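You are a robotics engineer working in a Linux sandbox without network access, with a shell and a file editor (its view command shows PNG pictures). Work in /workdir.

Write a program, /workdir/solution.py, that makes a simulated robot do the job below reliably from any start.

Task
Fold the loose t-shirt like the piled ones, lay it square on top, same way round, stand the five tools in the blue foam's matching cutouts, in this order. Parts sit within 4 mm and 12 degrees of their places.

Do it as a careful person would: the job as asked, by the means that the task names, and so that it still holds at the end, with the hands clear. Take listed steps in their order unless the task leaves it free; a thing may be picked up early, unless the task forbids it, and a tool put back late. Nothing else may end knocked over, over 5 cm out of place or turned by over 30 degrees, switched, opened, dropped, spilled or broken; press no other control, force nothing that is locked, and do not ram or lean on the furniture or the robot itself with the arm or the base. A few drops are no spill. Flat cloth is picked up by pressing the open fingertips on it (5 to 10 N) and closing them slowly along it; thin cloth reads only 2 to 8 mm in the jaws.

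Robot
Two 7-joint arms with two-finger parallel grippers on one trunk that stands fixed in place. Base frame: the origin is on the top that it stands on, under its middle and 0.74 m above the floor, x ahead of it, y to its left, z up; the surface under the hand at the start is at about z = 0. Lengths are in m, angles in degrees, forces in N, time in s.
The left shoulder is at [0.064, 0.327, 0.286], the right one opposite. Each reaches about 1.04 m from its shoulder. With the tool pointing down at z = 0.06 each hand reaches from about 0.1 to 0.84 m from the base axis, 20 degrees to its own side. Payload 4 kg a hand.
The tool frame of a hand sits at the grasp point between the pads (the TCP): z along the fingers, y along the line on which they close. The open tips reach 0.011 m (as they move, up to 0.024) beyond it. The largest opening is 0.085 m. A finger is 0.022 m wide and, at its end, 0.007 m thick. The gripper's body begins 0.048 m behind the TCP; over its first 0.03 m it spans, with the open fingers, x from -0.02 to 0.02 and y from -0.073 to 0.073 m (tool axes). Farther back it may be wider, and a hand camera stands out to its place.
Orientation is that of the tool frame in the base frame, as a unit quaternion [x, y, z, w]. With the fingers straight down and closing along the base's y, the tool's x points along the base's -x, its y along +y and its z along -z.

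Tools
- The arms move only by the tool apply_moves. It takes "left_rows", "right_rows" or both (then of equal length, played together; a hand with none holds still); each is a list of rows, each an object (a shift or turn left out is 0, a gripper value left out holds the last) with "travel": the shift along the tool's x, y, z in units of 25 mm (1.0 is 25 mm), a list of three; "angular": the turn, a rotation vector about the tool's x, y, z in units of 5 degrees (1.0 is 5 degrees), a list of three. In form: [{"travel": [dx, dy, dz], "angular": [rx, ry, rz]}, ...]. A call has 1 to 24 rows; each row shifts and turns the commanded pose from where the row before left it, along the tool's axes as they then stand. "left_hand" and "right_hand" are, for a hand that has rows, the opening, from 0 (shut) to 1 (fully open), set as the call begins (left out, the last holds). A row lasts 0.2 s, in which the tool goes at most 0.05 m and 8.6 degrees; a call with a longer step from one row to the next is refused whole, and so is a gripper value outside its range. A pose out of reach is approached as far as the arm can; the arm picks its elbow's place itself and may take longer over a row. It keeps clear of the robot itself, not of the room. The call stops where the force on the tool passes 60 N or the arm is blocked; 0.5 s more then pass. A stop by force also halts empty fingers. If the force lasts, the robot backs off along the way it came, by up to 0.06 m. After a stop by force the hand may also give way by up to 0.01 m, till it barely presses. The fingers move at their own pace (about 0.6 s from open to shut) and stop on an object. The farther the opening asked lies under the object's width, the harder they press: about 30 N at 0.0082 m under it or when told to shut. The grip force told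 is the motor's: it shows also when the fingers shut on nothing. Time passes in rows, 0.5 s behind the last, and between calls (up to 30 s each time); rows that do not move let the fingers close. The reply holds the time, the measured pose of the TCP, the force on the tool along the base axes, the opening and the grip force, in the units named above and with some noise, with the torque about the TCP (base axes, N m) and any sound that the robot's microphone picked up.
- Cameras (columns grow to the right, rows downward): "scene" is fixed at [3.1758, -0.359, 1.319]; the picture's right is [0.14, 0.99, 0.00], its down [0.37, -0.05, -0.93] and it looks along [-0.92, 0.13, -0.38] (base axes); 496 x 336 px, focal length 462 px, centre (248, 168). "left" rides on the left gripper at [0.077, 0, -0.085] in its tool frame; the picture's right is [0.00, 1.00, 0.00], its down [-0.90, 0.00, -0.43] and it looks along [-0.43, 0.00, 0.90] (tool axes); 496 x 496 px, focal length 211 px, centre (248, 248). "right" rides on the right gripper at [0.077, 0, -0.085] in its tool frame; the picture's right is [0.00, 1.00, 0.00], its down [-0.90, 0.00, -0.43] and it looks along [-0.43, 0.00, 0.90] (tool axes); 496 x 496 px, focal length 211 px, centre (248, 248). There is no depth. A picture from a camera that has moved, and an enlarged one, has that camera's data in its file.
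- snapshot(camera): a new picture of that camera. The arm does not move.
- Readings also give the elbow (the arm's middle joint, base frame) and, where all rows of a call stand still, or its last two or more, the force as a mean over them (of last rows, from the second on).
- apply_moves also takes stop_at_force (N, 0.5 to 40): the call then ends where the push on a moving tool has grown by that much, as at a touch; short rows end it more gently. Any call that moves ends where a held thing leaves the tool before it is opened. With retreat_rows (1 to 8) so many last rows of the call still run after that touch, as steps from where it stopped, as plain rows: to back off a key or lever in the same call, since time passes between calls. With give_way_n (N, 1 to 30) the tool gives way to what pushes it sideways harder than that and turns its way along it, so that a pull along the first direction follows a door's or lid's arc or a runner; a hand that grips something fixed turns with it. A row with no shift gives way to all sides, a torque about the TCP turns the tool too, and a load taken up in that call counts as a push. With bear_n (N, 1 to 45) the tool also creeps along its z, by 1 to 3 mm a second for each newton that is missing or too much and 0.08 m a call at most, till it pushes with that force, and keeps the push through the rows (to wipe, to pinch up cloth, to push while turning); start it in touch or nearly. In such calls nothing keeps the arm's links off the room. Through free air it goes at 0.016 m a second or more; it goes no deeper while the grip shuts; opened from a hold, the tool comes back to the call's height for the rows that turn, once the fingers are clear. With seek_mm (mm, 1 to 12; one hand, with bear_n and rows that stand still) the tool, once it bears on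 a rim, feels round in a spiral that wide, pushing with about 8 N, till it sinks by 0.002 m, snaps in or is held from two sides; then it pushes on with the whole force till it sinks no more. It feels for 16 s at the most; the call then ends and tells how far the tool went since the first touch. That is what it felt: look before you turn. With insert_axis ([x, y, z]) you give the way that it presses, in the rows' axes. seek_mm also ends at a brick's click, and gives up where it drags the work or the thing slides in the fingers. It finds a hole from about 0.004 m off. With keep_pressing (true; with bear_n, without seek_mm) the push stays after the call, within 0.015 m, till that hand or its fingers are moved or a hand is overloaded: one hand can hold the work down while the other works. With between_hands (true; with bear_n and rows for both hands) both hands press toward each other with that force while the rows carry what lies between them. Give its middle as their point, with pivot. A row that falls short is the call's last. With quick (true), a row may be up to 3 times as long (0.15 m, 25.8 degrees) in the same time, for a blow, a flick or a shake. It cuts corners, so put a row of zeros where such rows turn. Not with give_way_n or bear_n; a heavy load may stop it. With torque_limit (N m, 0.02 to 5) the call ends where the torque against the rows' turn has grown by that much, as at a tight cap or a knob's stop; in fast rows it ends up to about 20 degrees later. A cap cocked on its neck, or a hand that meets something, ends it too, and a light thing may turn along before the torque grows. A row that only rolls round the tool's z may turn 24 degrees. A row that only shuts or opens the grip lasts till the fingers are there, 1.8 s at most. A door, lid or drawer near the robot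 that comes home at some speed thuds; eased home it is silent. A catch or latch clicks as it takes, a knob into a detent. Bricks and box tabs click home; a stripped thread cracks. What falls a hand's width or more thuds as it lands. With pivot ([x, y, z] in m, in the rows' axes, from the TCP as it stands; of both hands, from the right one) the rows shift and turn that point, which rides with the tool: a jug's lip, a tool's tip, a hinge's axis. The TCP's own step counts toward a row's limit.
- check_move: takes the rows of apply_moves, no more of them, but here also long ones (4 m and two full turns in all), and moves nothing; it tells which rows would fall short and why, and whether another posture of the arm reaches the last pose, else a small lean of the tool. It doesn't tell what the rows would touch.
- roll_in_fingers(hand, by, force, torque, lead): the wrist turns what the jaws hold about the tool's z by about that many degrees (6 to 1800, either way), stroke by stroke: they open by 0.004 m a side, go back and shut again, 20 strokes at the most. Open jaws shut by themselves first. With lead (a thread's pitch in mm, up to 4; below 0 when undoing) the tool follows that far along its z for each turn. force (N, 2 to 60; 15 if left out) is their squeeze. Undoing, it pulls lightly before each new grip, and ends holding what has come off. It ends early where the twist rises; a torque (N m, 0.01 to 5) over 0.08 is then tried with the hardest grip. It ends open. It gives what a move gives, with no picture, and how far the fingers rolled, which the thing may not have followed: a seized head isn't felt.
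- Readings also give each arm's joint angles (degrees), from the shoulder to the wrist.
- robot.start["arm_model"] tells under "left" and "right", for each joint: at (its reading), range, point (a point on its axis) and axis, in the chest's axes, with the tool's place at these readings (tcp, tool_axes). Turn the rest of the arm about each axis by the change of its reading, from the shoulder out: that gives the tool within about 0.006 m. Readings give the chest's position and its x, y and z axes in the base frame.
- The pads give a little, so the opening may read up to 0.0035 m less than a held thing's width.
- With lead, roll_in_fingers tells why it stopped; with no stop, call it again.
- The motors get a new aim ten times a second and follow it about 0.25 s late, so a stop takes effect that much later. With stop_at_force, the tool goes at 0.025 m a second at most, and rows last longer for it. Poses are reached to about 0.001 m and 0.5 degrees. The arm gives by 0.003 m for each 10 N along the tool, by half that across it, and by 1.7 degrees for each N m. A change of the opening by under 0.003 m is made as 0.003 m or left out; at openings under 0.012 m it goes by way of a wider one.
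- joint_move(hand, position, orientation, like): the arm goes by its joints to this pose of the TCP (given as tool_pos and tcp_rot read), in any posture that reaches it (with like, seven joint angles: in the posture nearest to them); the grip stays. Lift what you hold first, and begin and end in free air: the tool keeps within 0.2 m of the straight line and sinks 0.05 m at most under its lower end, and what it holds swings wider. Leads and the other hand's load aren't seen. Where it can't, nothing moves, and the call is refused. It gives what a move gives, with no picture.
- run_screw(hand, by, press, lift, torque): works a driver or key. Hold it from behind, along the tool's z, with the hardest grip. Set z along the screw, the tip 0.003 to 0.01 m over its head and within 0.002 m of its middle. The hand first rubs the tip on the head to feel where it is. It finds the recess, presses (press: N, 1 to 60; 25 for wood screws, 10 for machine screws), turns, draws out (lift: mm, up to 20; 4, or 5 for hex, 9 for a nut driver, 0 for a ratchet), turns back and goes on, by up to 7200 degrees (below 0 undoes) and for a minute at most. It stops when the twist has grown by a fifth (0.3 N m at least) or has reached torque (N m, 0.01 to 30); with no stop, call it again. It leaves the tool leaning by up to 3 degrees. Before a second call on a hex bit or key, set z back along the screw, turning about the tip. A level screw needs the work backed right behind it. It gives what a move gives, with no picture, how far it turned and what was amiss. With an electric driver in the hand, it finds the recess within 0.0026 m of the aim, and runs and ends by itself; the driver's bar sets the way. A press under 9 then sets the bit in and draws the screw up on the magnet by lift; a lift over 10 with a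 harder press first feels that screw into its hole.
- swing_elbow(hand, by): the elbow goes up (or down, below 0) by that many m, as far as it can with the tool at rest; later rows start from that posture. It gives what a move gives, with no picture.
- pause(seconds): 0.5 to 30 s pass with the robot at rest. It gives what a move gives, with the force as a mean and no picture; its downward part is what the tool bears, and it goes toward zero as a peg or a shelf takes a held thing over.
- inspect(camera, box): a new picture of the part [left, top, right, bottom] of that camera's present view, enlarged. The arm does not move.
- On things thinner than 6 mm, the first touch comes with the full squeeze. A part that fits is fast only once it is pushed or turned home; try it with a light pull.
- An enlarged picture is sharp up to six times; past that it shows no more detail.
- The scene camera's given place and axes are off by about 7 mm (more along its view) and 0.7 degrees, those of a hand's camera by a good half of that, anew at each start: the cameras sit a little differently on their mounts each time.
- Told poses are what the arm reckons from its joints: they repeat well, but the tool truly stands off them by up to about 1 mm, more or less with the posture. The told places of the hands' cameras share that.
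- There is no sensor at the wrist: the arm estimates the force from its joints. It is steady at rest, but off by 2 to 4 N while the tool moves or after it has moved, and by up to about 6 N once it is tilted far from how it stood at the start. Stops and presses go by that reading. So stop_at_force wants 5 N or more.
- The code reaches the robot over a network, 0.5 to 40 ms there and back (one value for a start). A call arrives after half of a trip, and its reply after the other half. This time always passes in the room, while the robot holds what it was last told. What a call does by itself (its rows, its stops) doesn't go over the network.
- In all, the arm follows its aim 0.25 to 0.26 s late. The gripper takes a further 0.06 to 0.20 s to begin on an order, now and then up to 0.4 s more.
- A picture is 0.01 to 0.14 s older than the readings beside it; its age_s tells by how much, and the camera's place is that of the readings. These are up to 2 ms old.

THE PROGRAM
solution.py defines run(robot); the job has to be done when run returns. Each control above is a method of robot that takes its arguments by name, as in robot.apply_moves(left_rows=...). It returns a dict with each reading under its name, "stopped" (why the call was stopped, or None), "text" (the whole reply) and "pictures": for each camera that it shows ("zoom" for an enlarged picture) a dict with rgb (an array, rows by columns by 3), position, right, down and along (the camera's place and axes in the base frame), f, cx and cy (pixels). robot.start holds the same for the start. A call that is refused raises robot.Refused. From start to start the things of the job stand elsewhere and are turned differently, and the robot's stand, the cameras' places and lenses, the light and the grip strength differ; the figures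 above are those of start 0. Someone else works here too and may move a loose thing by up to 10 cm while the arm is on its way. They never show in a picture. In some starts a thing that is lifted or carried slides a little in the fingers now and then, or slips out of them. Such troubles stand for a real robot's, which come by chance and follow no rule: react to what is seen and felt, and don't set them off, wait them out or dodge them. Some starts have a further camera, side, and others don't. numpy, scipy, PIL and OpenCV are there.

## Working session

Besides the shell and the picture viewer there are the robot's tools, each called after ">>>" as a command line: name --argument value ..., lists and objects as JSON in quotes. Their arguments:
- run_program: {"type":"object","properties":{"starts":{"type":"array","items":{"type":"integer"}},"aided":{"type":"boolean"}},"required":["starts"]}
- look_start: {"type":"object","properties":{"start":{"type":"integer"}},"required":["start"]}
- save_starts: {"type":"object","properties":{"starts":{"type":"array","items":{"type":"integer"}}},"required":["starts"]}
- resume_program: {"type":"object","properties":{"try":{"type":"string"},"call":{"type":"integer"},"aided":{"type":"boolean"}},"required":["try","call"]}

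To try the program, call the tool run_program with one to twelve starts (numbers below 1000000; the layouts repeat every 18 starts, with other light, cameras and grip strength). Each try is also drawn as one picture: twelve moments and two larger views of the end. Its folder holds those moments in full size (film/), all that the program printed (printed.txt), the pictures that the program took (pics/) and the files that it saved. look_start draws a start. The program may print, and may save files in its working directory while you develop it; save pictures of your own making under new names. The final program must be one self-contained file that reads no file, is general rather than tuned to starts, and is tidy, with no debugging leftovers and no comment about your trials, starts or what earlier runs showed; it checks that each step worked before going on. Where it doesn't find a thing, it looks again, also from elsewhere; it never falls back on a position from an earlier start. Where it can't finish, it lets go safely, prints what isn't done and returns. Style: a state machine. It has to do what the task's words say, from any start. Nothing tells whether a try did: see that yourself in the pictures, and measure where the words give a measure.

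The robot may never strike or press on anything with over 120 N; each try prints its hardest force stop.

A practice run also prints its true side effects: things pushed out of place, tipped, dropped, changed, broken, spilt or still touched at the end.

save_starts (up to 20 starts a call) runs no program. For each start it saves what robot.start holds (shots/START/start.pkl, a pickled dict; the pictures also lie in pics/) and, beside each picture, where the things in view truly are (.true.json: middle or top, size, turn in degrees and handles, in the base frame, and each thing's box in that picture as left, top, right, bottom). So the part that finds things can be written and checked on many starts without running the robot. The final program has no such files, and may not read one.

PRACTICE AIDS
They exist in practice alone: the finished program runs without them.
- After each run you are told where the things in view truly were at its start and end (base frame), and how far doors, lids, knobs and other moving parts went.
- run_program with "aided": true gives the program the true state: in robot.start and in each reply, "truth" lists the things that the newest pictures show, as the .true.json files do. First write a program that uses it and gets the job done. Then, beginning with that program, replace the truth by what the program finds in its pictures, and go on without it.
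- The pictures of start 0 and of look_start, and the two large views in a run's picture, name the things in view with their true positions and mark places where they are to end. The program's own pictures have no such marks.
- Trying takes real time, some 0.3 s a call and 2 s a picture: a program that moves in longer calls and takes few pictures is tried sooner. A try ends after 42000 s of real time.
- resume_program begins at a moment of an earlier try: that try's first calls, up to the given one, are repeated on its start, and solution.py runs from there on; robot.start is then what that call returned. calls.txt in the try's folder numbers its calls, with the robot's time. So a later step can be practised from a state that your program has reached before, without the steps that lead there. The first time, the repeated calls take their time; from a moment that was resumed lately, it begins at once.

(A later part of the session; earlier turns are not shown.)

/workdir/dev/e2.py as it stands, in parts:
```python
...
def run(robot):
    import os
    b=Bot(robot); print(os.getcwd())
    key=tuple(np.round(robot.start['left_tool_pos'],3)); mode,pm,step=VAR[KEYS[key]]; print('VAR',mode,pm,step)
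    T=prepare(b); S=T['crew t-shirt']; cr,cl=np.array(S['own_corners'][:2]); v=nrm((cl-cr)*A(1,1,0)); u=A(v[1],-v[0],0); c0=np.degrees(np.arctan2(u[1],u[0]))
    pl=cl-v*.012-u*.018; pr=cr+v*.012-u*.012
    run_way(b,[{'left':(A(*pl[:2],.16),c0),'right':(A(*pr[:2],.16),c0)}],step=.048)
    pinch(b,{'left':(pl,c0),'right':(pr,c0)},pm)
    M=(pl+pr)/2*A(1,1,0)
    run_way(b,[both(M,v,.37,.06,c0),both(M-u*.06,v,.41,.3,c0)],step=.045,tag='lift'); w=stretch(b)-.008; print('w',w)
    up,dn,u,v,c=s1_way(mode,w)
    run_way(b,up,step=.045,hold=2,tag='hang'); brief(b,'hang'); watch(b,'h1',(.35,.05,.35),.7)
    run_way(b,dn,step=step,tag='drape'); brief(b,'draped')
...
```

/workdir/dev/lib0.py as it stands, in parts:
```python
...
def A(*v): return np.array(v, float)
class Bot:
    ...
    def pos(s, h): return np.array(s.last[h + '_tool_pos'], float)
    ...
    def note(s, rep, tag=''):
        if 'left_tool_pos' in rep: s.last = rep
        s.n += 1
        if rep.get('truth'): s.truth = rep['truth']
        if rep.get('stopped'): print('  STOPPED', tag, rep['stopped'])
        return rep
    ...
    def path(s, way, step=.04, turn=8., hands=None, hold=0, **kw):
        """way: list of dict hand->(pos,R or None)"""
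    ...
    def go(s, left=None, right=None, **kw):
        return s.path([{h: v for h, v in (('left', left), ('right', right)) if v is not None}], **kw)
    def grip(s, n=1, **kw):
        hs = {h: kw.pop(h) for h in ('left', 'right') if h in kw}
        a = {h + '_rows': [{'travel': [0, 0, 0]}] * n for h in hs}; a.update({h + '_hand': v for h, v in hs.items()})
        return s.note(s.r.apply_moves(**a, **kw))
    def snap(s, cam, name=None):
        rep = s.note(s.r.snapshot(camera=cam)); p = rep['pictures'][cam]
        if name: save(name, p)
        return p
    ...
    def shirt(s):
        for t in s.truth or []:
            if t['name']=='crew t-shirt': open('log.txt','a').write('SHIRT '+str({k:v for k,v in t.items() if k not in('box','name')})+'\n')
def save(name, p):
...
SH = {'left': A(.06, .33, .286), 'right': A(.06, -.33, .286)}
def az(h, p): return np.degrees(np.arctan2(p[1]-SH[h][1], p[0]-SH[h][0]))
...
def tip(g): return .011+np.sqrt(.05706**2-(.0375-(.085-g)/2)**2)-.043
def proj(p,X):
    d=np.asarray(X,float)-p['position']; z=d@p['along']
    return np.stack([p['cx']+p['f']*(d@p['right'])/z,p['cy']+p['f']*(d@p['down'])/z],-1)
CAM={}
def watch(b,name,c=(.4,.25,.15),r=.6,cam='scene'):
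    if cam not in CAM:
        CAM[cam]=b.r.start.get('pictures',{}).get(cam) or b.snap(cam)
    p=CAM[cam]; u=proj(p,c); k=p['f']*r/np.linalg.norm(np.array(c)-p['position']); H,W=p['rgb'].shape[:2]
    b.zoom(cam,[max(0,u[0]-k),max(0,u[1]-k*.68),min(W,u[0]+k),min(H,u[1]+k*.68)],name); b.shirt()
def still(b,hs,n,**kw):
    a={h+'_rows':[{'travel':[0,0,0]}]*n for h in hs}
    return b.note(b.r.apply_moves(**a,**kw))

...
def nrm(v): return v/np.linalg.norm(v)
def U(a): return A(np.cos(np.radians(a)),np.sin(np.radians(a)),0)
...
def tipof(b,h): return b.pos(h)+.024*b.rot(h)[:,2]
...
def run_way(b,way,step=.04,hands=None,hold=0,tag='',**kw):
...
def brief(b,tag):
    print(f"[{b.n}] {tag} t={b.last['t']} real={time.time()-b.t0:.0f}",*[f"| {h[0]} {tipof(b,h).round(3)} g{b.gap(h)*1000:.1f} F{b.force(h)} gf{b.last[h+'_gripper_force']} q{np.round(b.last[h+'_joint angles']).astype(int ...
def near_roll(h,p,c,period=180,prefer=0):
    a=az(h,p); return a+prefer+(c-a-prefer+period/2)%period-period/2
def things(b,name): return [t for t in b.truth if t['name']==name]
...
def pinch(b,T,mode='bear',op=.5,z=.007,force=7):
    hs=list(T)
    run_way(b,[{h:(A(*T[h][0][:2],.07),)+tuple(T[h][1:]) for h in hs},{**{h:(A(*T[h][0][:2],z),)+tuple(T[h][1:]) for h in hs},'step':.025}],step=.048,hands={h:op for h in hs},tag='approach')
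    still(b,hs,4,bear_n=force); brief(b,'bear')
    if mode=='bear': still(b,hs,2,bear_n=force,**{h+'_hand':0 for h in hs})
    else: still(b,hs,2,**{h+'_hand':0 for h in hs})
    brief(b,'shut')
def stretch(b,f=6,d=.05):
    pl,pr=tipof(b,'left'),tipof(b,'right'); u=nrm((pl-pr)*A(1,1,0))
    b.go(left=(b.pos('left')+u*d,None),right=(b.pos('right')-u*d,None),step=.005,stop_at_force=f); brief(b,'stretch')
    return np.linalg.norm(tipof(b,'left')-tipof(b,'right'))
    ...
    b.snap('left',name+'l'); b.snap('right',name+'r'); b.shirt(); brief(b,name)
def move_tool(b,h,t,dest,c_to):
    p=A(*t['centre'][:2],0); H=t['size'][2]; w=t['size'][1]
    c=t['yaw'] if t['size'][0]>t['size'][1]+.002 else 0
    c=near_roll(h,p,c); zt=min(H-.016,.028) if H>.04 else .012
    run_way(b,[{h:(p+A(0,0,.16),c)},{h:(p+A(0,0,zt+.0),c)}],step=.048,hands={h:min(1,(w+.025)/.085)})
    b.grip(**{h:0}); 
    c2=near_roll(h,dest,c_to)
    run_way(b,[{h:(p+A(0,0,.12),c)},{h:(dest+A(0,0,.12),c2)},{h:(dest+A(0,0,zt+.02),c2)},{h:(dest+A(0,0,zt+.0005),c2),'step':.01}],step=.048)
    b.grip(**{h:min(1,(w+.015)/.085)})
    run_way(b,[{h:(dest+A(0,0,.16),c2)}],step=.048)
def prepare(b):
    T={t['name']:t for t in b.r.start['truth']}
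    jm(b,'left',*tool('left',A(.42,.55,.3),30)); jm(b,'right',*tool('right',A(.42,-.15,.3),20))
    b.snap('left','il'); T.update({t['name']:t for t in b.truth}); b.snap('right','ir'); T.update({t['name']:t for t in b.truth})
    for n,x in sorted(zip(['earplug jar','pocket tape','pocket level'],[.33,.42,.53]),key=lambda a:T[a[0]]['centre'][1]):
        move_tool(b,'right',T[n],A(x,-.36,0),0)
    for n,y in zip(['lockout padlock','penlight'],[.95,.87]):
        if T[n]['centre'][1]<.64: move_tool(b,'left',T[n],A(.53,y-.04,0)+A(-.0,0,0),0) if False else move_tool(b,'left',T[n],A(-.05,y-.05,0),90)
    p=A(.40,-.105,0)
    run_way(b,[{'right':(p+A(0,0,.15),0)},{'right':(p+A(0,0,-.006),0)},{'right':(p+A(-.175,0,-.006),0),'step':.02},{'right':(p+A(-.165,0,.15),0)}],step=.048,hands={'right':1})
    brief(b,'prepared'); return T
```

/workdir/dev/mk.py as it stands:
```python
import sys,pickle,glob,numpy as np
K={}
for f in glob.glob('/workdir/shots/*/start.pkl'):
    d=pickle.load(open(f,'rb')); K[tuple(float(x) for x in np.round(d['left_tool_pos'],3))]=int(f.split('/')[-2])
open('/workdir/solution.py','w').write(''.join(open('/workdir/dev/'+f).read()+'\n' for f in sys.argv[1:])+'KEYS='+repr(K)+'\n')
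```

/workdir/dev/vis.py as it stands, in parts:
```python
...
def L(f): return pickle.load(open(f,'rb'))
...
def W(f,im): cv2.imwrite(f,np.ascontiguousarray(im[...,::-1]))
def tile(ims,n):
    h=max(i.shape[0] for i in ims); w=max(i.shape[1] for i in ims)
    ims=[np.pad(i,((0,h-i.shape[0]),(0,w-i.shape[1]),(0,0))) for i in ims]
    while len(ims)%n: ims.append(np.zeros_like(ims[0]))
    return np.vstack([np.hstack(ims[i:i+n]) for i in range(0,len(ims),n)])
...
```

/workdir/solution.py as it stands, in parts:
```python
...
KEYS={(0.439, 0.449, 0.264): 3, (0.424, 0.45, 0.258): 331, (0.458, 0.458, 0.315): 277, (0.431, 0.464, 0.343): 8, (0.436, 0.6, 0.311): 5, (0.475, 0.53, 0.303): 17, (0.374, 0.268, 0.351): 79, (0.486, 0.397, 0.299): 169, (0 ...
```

View /workdir/v/a.png

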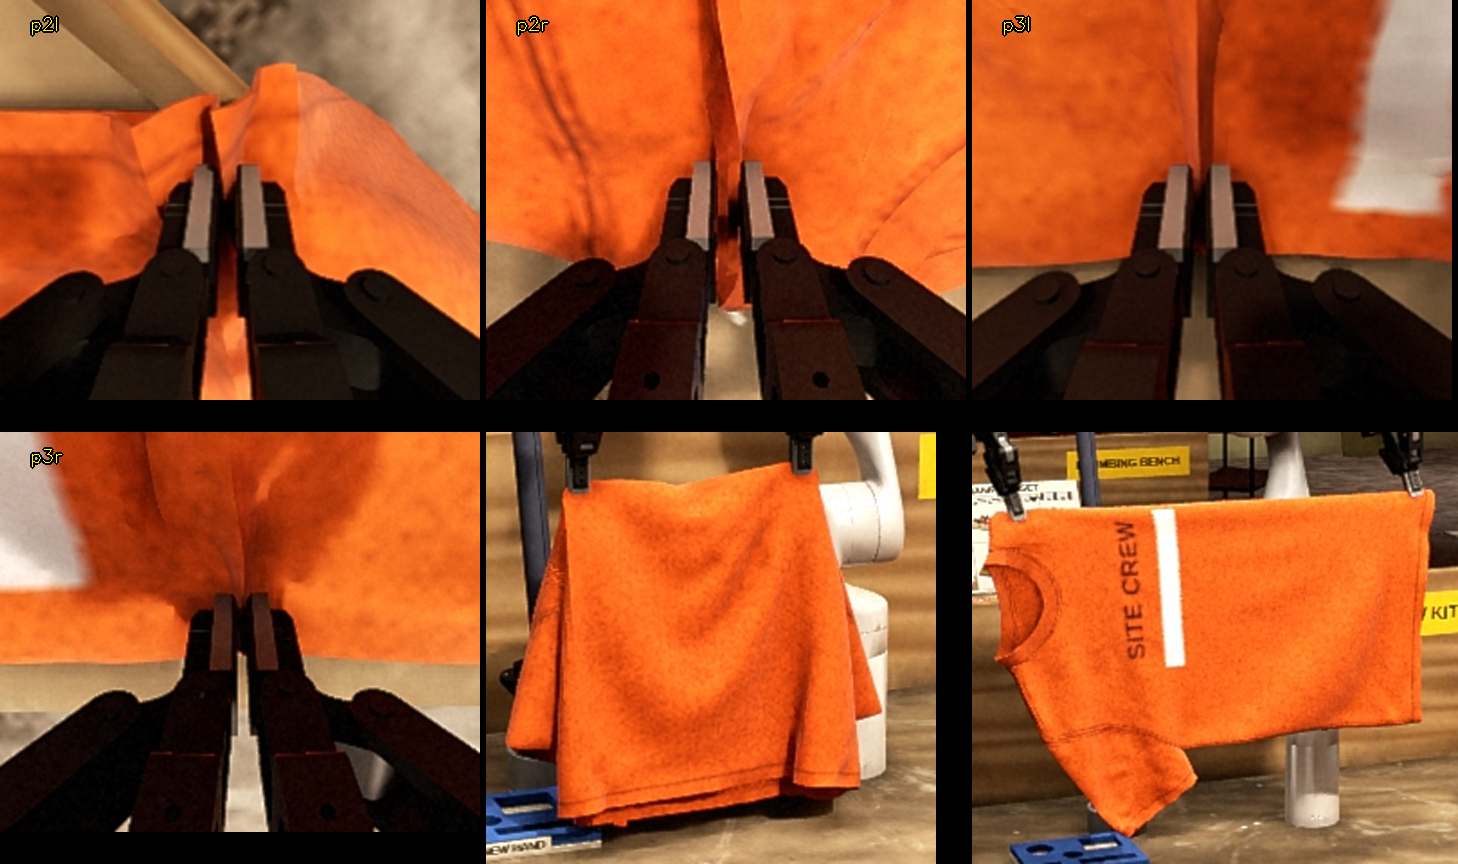

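```bash
cd /workdir; python3 - <<'E'
import sys; sys.path.insert(0,'dev')
from vis import *
import glob,os
for s in sorted(int(d) for d in os.listdir('shots')):
    p=L(f'shots/{s}/start.pkl')['pictures']; q=p['scene']
    d=np.linalg.norm(np.array(q['position'])-[.4,.2,0])
    if d<4 and q['position'][0]>1: print(s,s%18,np.round(q['position'],1),round(q['f']/d),end=' | ')
ims=[]
for s in [0,1,3,4,7,13,14,43]:
    im=L(f'runs/008_start{s}/il.pkl')['rgb']; f=cv2.GaussianBlur(im.astype(np.float32),(0,0),.8)+4
    R,G,B=f[...,0],f[...,1],f[...,2]
    a=(R-B)/(R+B); g=(R-G)/(R+G)
    ims.append(np.hstack([im[::2,::2],cv2.applyColorMap(np.clip(a*255,0,255).astype(np.uint8),cv2.COLORMAP_JET)[::2,::2,::-1],cv2.applyColorMap(np.clip(g*512,0,255).astype(np.uint8),cv2.COLORMAP_JET)[::2,::2,::-1]]))
W('v/a.png',tile(ims,2))
E
```

```text
0 0 [ 3.2 -0.4  1.3] 148 | 1 1 [ 2.7 -0.4  1.6] 162 | 3 3 [ 3.  -0.3  1.3] 156 | 4 4 [ 2.9 -1.1  1.5] 144 | 7 7 [ 2.9 -0.8  1. ] 161 | 9 9 [ 3.  -0.2  1.5] 151 | 13 13 [ 2.7 -0.3  1.5] 163 | 14 14 [ 2.5 -0.5  1.5] 170 | 43 7 [ 3.3 -0.2  1.3] 144 | 187 7 [ 2.5 -0.5  1.5] 172 | 
```

View /workdir/v/a.png

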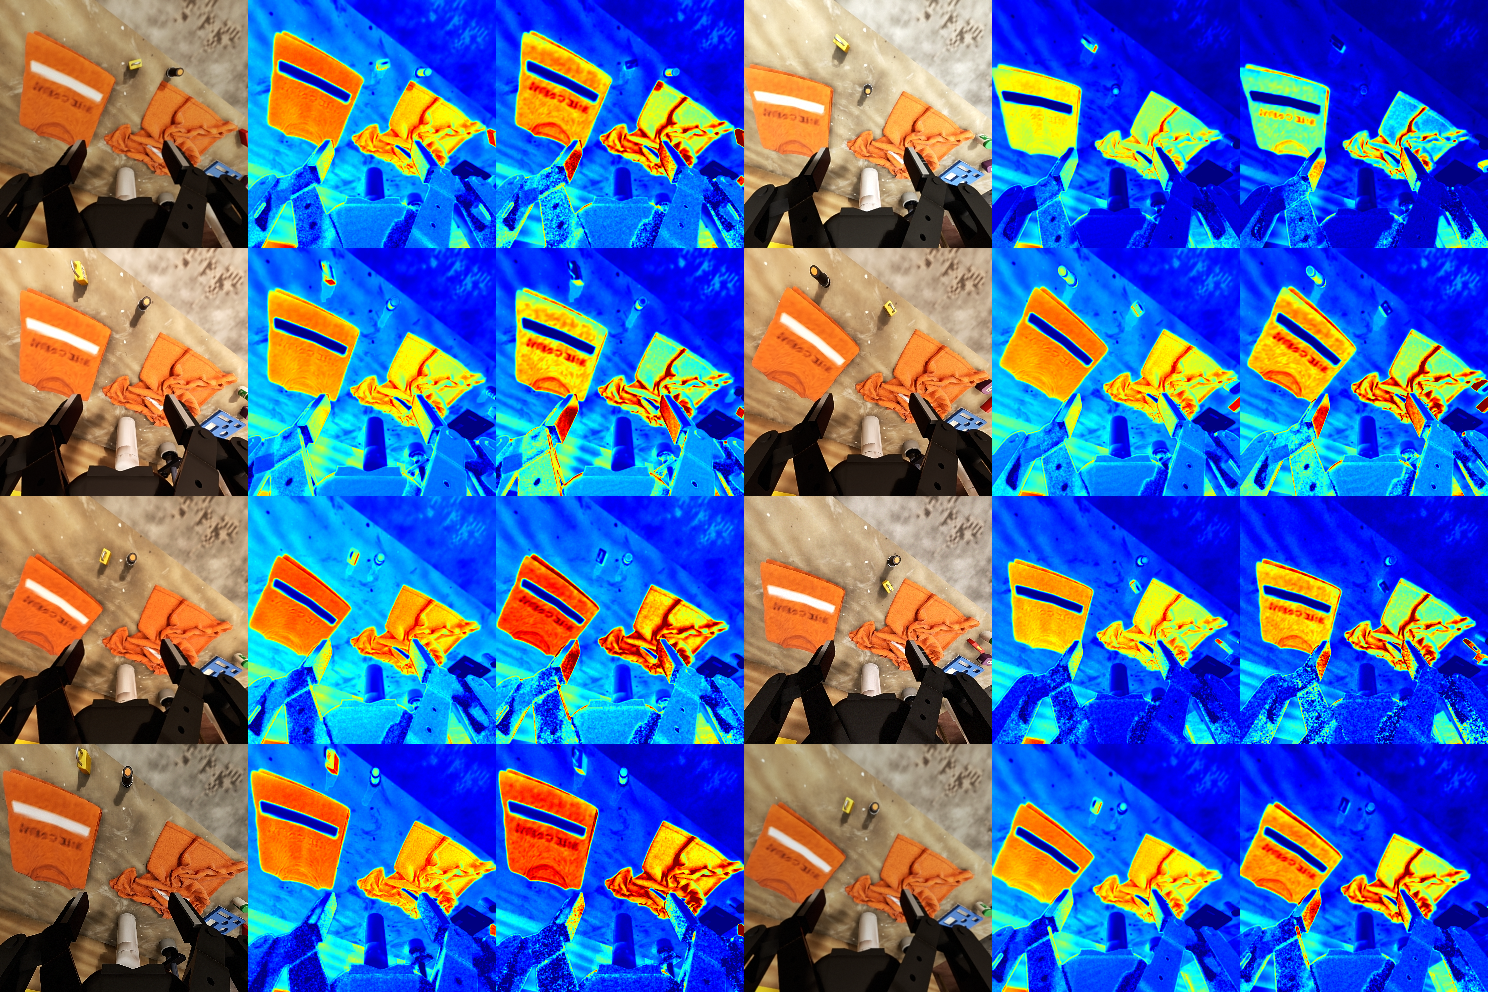

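```bash
cd /workdir; python3 - <<'E'
s=open('dev/lib0.py').read()
s=s.replace("""def move_tool(b,h,t,dest,c_to):
    p=A(*t['centre'][:2],0);""","""def move_tool(b,h,t,dest,c_to):
    p=A(*t['centre'][:2],0); run_way(b,[{h:(p+A(0,0,.17),near_roll(h,p,t['yaw'] if t['size'][0]>t['size'][1]+.002 else 0))}],step=.048); b.snap(h); t=(things(b,t['name']) or [t])[0]
    p=A(*t['centre'][:2],0);""")
s=s.replace("{'right':(p+A(-.175,0,-.006),0),'step':.02},{'right':(p+A(-.165,0,.15),0)}","{'right':(p+A(-.2,0,-.006),0),'step':.02},{'right':(p+A(-.19,0,.15),0)}")
s=s.replace("""    p=CAM[cam]; u=proj(p,c);""","""    p=CAM[cam]
    if not 1<p['position'][0]<4: return
    u=proj(p,c);""")
s+='''
def rectify(p,x0,x1,y0,y1,res,z):
    xs=np.arange(x0,x1,res); ys=np.arange(y0,y1,res)
    X=np.stack(np.broadcast_arrays(xs[:,None],ys[None,:],z),-1); uv=(proj(p,X)-.5).astype(np.float32)
    return cv2.remap(np.asarray(p['rgb']).astype(np.float32),uv[...,0],uv[...,1],cv2.INTER_LINEAR),xs,ys
def cloth(p,x0,x1,y0,y1,z=.005):
    f,xs,ys=rectify(p,x0,x1,y0,y1,.001,z); f=cv2.GaussianBlur(f,(0,0),1.5)+4
    g=(f[...,0]-f[...,1])/(f[...,0]+f[...,1]); t,_=cv2.threshold(np.clip(g*500,0,255).astype(np.uint8),0,1,cv2.THRESH_OTSU)
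    m=((g*500>t*.9)&(f[...,0]>60)).astype(np.uint8); m=cv2.morphologyEx(m,cv2.MORPH_CLOSE,np.ones((5,5)))
    n,lb,st,_=cv2.connectedComponentsWithStats(m); return lb==1+np.argmax(st[1:,4]),xs,ys
def span_x(p,y,x0=.2,x1=.64):
    m,xs,ys=cloth(p,x0,x1,y-.1,y+.1); k=np.nonzero(m[:,90:110].mean(1)>.5)[0]; return xs[k[0]],xs[k[-1]]
def log(*a): print(*a,file=open('log.txt','a'),flush=True)
'''
open('dev/lib0.py','w').write(s)
E
cat > dev/e3.py <<'E'
HS=('left','right')
def both(C,v,w,z,c):
    c=c if isinstance(c,tuple) else (c,c)
    return {'left':(C+v*w/2+A(0,0,z),c[0]),'right':(C-v*w/2+A(0,0,z),c[1])}
PIN={'R':dict(op=.042,F=7),'R1':dict(op=.06,F=10),'R2':dict(op=.085,F=15),'S0':dict(op=.045,F=8,tilt=0,scoop=1),'S7':dict(op=.045,F=8,tilt=7,scoop=1),'SF':dict(op=.05,F=8,tilt=7,scoop=1,follow=1),'SD':dict(op=.055,F=8,tilt=5,scoop=1,diag=1)}
def take(b,E,k,inset=.02):
    """E: hand -> (edge point, inward direction, camera azimuth)"""
    P=PIN[k]; op=P['op']; T={}
    for h,(e,n,c) in E.items():
        p=e+n*((op/2-.008)*(.9 if P.get('diag') else 1) if P.get('scoop') else inset); lv=None
        if P.get('tilt'):
            y=U(c+90); y=y*np.sign(y@n); lv=y*P['tilt']
            a=U(az(h,p)); r=np.hypot(*(p-SH[h])[:2]); w=p-.3335*np.sin(np.radians(lv)); rw=np.hypot(*(w-SH[h])[:2]); x=U(c)*np.sign(U(c)@a)
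            if rw<.24: lv=lv-x*min(12,np.degrees((.24-rw)/.3335/max(.4,x@a)))
            if rw>.70: lv=lv+x*min(12,np.degrees((rw-.70)/.3335/max(.4,x@a)))
        T[h]=(p,c,lv)
    z=.008+(.024-tip(op))*-1+(op/2+.007)*np.sin(np.radians(P.get('tilt',0)))
    run_way(b,[{h:(T[h][0]+A(0,0,.07),)+T[h][1:] for h in T},{**{h:(T[h][0]+A(0,0,z),)+T[h][1:] for h in T},'step':.025}],step=.048,hands={h:min(1,op/.085) for h in T},tag='approach')
    still(b,T,5,bear_n=P['F']); brief(b,'bear')
    if P.get('follow'):
        for g in (.036,.022,0):
            b.go(**{h:(b.pos(h)+E[h][1]*(.007 if g else .008),None) for h in T},hands={h:g/.085 for h in T},bear_n=P['F']); brief(b,'step')
        still(b,T,1,bear_n=P['F'])
    else: still(b,T,1,bear_n=P['F'],**{h+'_hand':0 for h in T})
    brief(b,'shut '+k); return {h:tipof(b,h)*A(1,1,0) for h in T}
def release(b,wipe=False):
    b.grip(left=.4,right=.4); v=nrm((tipof(b,'left')-tipof(b,'right'))*A(1,1,0)); V={'left':v,'right':-v}
    way=[{**{h:(tipof(b,h)+V[h]*.045+A(0,0,.004),None) for h in HS},'step':.025}] if wipe else []
    run_way(b,way+[{h:(tipof(b,h)+V[h]*(.05 if wipe else 0)+A(0,0,.1),None) for h in HS}],step=.045)
def look2(b,name,y=.1):
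    run_way(b,[{'left':(A(.45,y+.17,.36),0),'right':(A(.45,y-.17,.36),0)}],step=.048,hands={'left':1,'right':1},tag='survey')
    P=b.snap('left',name+'l'),b.snap('right',name+'r'); b.shirt(); brief(b,name); watch(b,'w'+name[1:],(.4,y,.05),.5); return P
def line(C,w,pts,c): return [both(A(x,C,0),U(90),w,z,c) for x,z in pts]
VAR={0:('J','R1'),1:('J','R2'),3:('J','S0'),4:('J','S7'),7:('J','SF'),9:('J','SD'),13:('M','S7'),14:('M','SF'),43:('M','S0'),187:('E','S7'),2:('M','R2'),5:('E','SF')}
def run(robot):
    b=Bot(robot); mode,pk=VAR[KEYS[tuple(np.round(robot.start['left_tool_pos'],3))]]; print('VAR',mode,pk); X,Y=U(0),U(90); SHUT={'left':0,'right':0}
    T=prepare(b); S=T['crew t-shirt']; cr,cl=np.array(S['own_corners'][:2])*A(1,1,0); v=nrm(cl-cr); u=A(v[1],-v[0],0); c0=np.degrees(np.arctan2(u[1],u[0]))
    pl=cl-v*.012-u*.018; pr=cr+v*.012-u*.012
    run_way(b,[{'left':(A(*pl[:2],.16),c0),'right':(A(*pr[:2],.16),c0)}],step=.048)
    take(b,{'left':(pl,u,c0),'right':(pr,u,c0)},'R',0); M=(pl+pr)/2
    run_way(b,[both(M,v,.37,.06,c0),both(M-u*.06,v,.41,.3,c0)]+line(.05,.432,[(.255,.69)],0),step=.048,hold=1,hands=SHUT,tag='lift'); brief(b,'hang')
    run_way(b,line(.05,.432,[(.265,.64),(.50,.395),(.34,.235),(.57,.012)],0),step=.045,tag='drape'); release(b); look2(b,'s1',.02)
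    S=shirt(b); cr,cl=np.array(S['own_corners'][:2])*A(1,1,0); nk=np.array(S['neck'])*A(1,1,0); y0=nk[1]
    if mode=='J':
        take(b,{'left':(nk+Y*.185+X*.02,X,0),'right':(nk-Y*.185+X*.02,X,0)},'R',.018)
        run_way(b,[both(A(.36,y0,0),Y,.385,.3,0)],step=.048,hands=SHUT); w=stretch(b)-.01; log('w',w)
        run_way(b,line(0,w,[(.25,.69)],0),step=.048,hold=1); watch(b,'h2',(.35,0,.35),.7)
        run_way(b,line(0,w,[(.245,.62),(.555,.305)],0),step=.045); b.snap('left','m2l'); b.snap('right','m2r'); b.shirt(); S=shirt(b); hx=np.mean([c[0] for c in S['own_corners'][:2]]); log('hem',hx)
        run_way(b,line(0,w,[(np.clip(hx+.022,.22,.32),.012)],0),step=.045); release(b); P=look2(b,'s2',0)
        ya=shirt(b)['neck'][1]+.14; x0,x1=span_x(P[0],ya); log('span',x0,x1)
        K=PIN[pk]; c=45 if K.get('diag') else 90 if K.get('scoop') else 0
        G=take(b,{'left':(A(x0,ya,0),X,c),'right':(A(x1,ya,0),-X,c)},pk); b.snap('left','p3l'); b.snap('right','p3r')
        M=(G['left']+G['right'])/2; w=np.linalg.norm(G['left']-G['right'])
        run_way(b,[both(M,U(180),w,.12,c),both(M-Y*.02,U(150),w,.3,c-30),both(M,U(120),w,.4,c-60),both(A(.45,.15,0),Y,w,.47,c-90)],step=.045,hands=SHUT,tag='lift3'); w=stretch(b,5,.04)-.006; log('w',w)
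        run_way(b,line(.15,w,[(.575,.585)],c-90),step=.035,hold=2); brief(b,'hang3'); watch(b,'h3',(.5,.15,.3),.5)
        run_way(b,line(.15,w,[(.555,.54),(.28,.27),(.55,.014)],c-90),step=.045); brief(b,'draped'); watch(b,'d3',(.4,.15,.05),.35)
        release(b,K.get('scoop')); look2(b,'s3',.15); return
    yc=.2 if mode=='E' else .09
    ps=nk+Y*.143+X*.012; ph=A(cl[0],.05+.216+.015-.103,0); ph[0]=span_x(b.snap('left'),ph[1])[1]; log('A',ps,ph)
    G=take(b,{'left':(ph,-X,0),'right':(ps,X,0)},'R'); M=(ps+ph)/2; w0=np.linalg.norm(G['left']-G['right'])
    run_way(b,[both(M,U(10),w0,.1,0),both((M+A(.42,yc,0))/2,U(50),(w0+.58)/2,.3,45),both(A(.42,yc,0),Y,.59,.45,90)],step=.045,hands=SHUT,tag='lift2'); w=stretch(b,5,.035)-.008; log('w',w)
    run_way(b,line(yc,w,[(.265,.585)],90),step=.04,hold=2); watch(b,'h2',(.4,yc,.3),.65)
    run_way(b,line(yc,w,[(.285,.54),(.56,.272),(.288,.008)],90),step=.045); release(b); P=look2(b,'s2',yc)
    K=PIN[pk]; c=(90,90) if K.get('scoop') else (0,180)
    if mode=='M':
        ys=yc-w/2+.315; x0,x1=span_x(P[1],ys); log('span',x0,x1)
        G=take(b,{'left':(A(x0,ys,0),X,c[0]),'right':(A(x1,ys,0),-X,c[1])},pk); H=.38
    else:
        ys=yc-w/2-.022; x0,x1=span_x(P[1],ys+.04); log('span',x0,x1); c=(0,0)
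        G=take(b,{'left':(A(x0+.02,ys,0),Y,0),'right':(A(x1-.02,ys,0),Y,0)},pk); H=.69
    b.snap('left','p3l'); b.snap('right','p3r'); M=(G['left']+G['right'])/2; w=np.linalg.norm(G['left']-G['right'])+.004
    cc=lambda a:(c[0]+a,c[1]+a)
    if mode=='M':
        run_way(b,[both(M,U(180),w,.38,c),both(M-X*.05,U(150),w,.385,cc(-30)),both(M-X*.12,U(120),w,.385,cc(-60)),both(A(.21,.1,0),Y,w,.385,cc(-90))],step=.045,hold=1,hands=SHUT,tag='lift3'); brief(b,'hang3'); watch(b,'h3',(.3,.1,.2),.45)
        run_way(b,line(.1,w,[(.225,.34),(.56,.014)],cc(-90)),step=.045)
    else:
        run_way(b,[both(M+Y*.05,U(180),w,.2,c),both(A(.4,.1,0),U(150),w,.45,cc(-30)),both(A(.33,.1,0),U(120),w,.6,cc(-60)),both(A(.26,.1,0),Y,w,.69,cc(-90))],step=.045,hold=1,hands=SHUT,tag='lift3'); brief(b,'hang3'); watch(b,'h3',(.3,.1,.35),.65)
        run_way(b,line(.1,w,[(.27,.64),(.57,.335),(.24,.014)],cc(-90)),step=.045)
    brief(b,'draped'); watch(b,'d3',(.4,.1,.05),.35); release(b,K.get('scoop') and mode=='M'); look2(b,'s3',.1)
def dry(f):
    global shirt,span_x
    shirt=lambda b: {'own_corners':[[.24,-.21,0],[.24,.27,0]],'neck':[.255,0,0]}
    span_x=lambda p,y:(.235,.56) if abs(y-.14)<1e-6 else (.275,.58 if y>.17 else .555)
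E
python3 dev/mk.py lib0.py e3.py; python3 dev/fake.py 0 4 7 9 13 187 2 2>&1 | cut -c1-250
```

```text
VAR J R1
VAR J S7
VAR J SF
VAR J SD
VAR M S7
VAR E S7
VAR M R2
   !! 54 {'camL-camR': np.float64(-0.002)}
```

```bash
cd /workdir; sed -i "s/c=(90,90) if K.get('scoop') else (0,180)/c=(90,90) if K.get('scoop') else (0,0)/" dev/e3.py; python3 dev/mk.py lib0.py e3.py; rm -f /tmp/dry/log.txt; python3 dev/fake.py 2 4 2>&1 | cut -c1-250; grep -v SHIRT /tmp/dry/log.txt | tail -14 | cut -c1-220
```

```text
VAR M R2
VAR J S7
[46] bear t=79.2 real=2 | l [0.293 0.185 0.007] g42.0 F[0 0 0] gf0 q[ 29  31  -3 138   8  12 -40] | r [ 0.293 -0.185  0.007] g42.0 F[0 0 0] gf0 q[ 31  31   0 138   1  12 -32]
[47] shut R t=79.9 real=2 | l [0.293 0.185 0.007] g4.0 F[0 0 0] gf0 q[ 29  31  -3 138   8  12 -40] | r [ 0.293 -0.185  0.007] g4.0 F[0 0 0] gf0 q[ 31  31   0 138   1  12 -32]
[49] stretch t=84.3 real=2 | l [0.36  0.212 0.3  ] g4.0 F[0 0 0] gf0 q[ 18   2  -4 101   0  77 -21] | r [ 0.36  -0.213  0.3  ] g4.0 F[0 0 0] gf0 q[ 23   2   2 101   0  77 -21]
w 0.4150000000000001
hem 0.24
[59] s2 t=96.1 real=2 | l [0.45 0.17 0.36] g85.0 F[0 0 0] gf0 q[ 24  15   3  75  -1  90 -21] | r [ 0.45 -0.17  0.36] g85.0 F[0 0 0] gf0 q[ 25  15   4  75  -1  90 -21]
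span 0.235 0.56
[61] bear t=101.3 real=2 | l [0.25 0.14 0.01] g45.0 F[0 0 0] gf0 q[  59   29   10  144   14    2 -155] | r [0.546 0.14  0.01 ] g45.0 F[0 0 0] gf0 q[39 71 -8 35  2 79 47]
[62] shut S7 t=102.0 real=2 | l [0.25 0.14 0.01] g4.0 F[0 0 0] gf0 q[  59   29   10  144   14    2 -155] | r [0.546 0.14  0.01 ] g4.0 F[0 0 0] gf0 q[39 71 -8 35  2 79 48]
[66] stretch t=108.2 real=2 | l [0.45  0.318 0.47 ] g4.0 F[0 0 0] gf0 q[ 10  10  11  61  -2 106   1] | r [ 0.45  -0.018  0.47 ] g4.0 F[0 0 0] gf0 q[ 42  22   7  45  -3 105 -37]
w 0.329999999999999
[67] hang3 t=110.1 real=2 | l [0.575 0.315 0.585] g4.0 F[0 0 0] gf0 q[  5  19   8  31  -4 106   0] | r [ 0.575 -0.015  0.585] g4.0 F[0 0 0] gf0 q[ 33  24   5  27  -4  95 -30]
[68] draped t=114.6 real=3 | l [0.55  0.315 0.014] g4.0 F[0 0 0] gf0 q[ 3 44  2 97 -2 39  0] | r [ 0.55  -0.015  0.014] g4.0 F[0 0 0] gf0 q[ 33  53   1  75  -1  52 -32]
[73] s3 t=118.5 real=3 | l [0.45 0.32 0.36] g85.0 F[0 0 0] gf0 q[ 1 10  0 81  0 89 -1] | r [ 0.45 -0.02  0.36] g85.0 F[0 0 0] gf0 q[ 38  26   0  58   0  95 -38]
```

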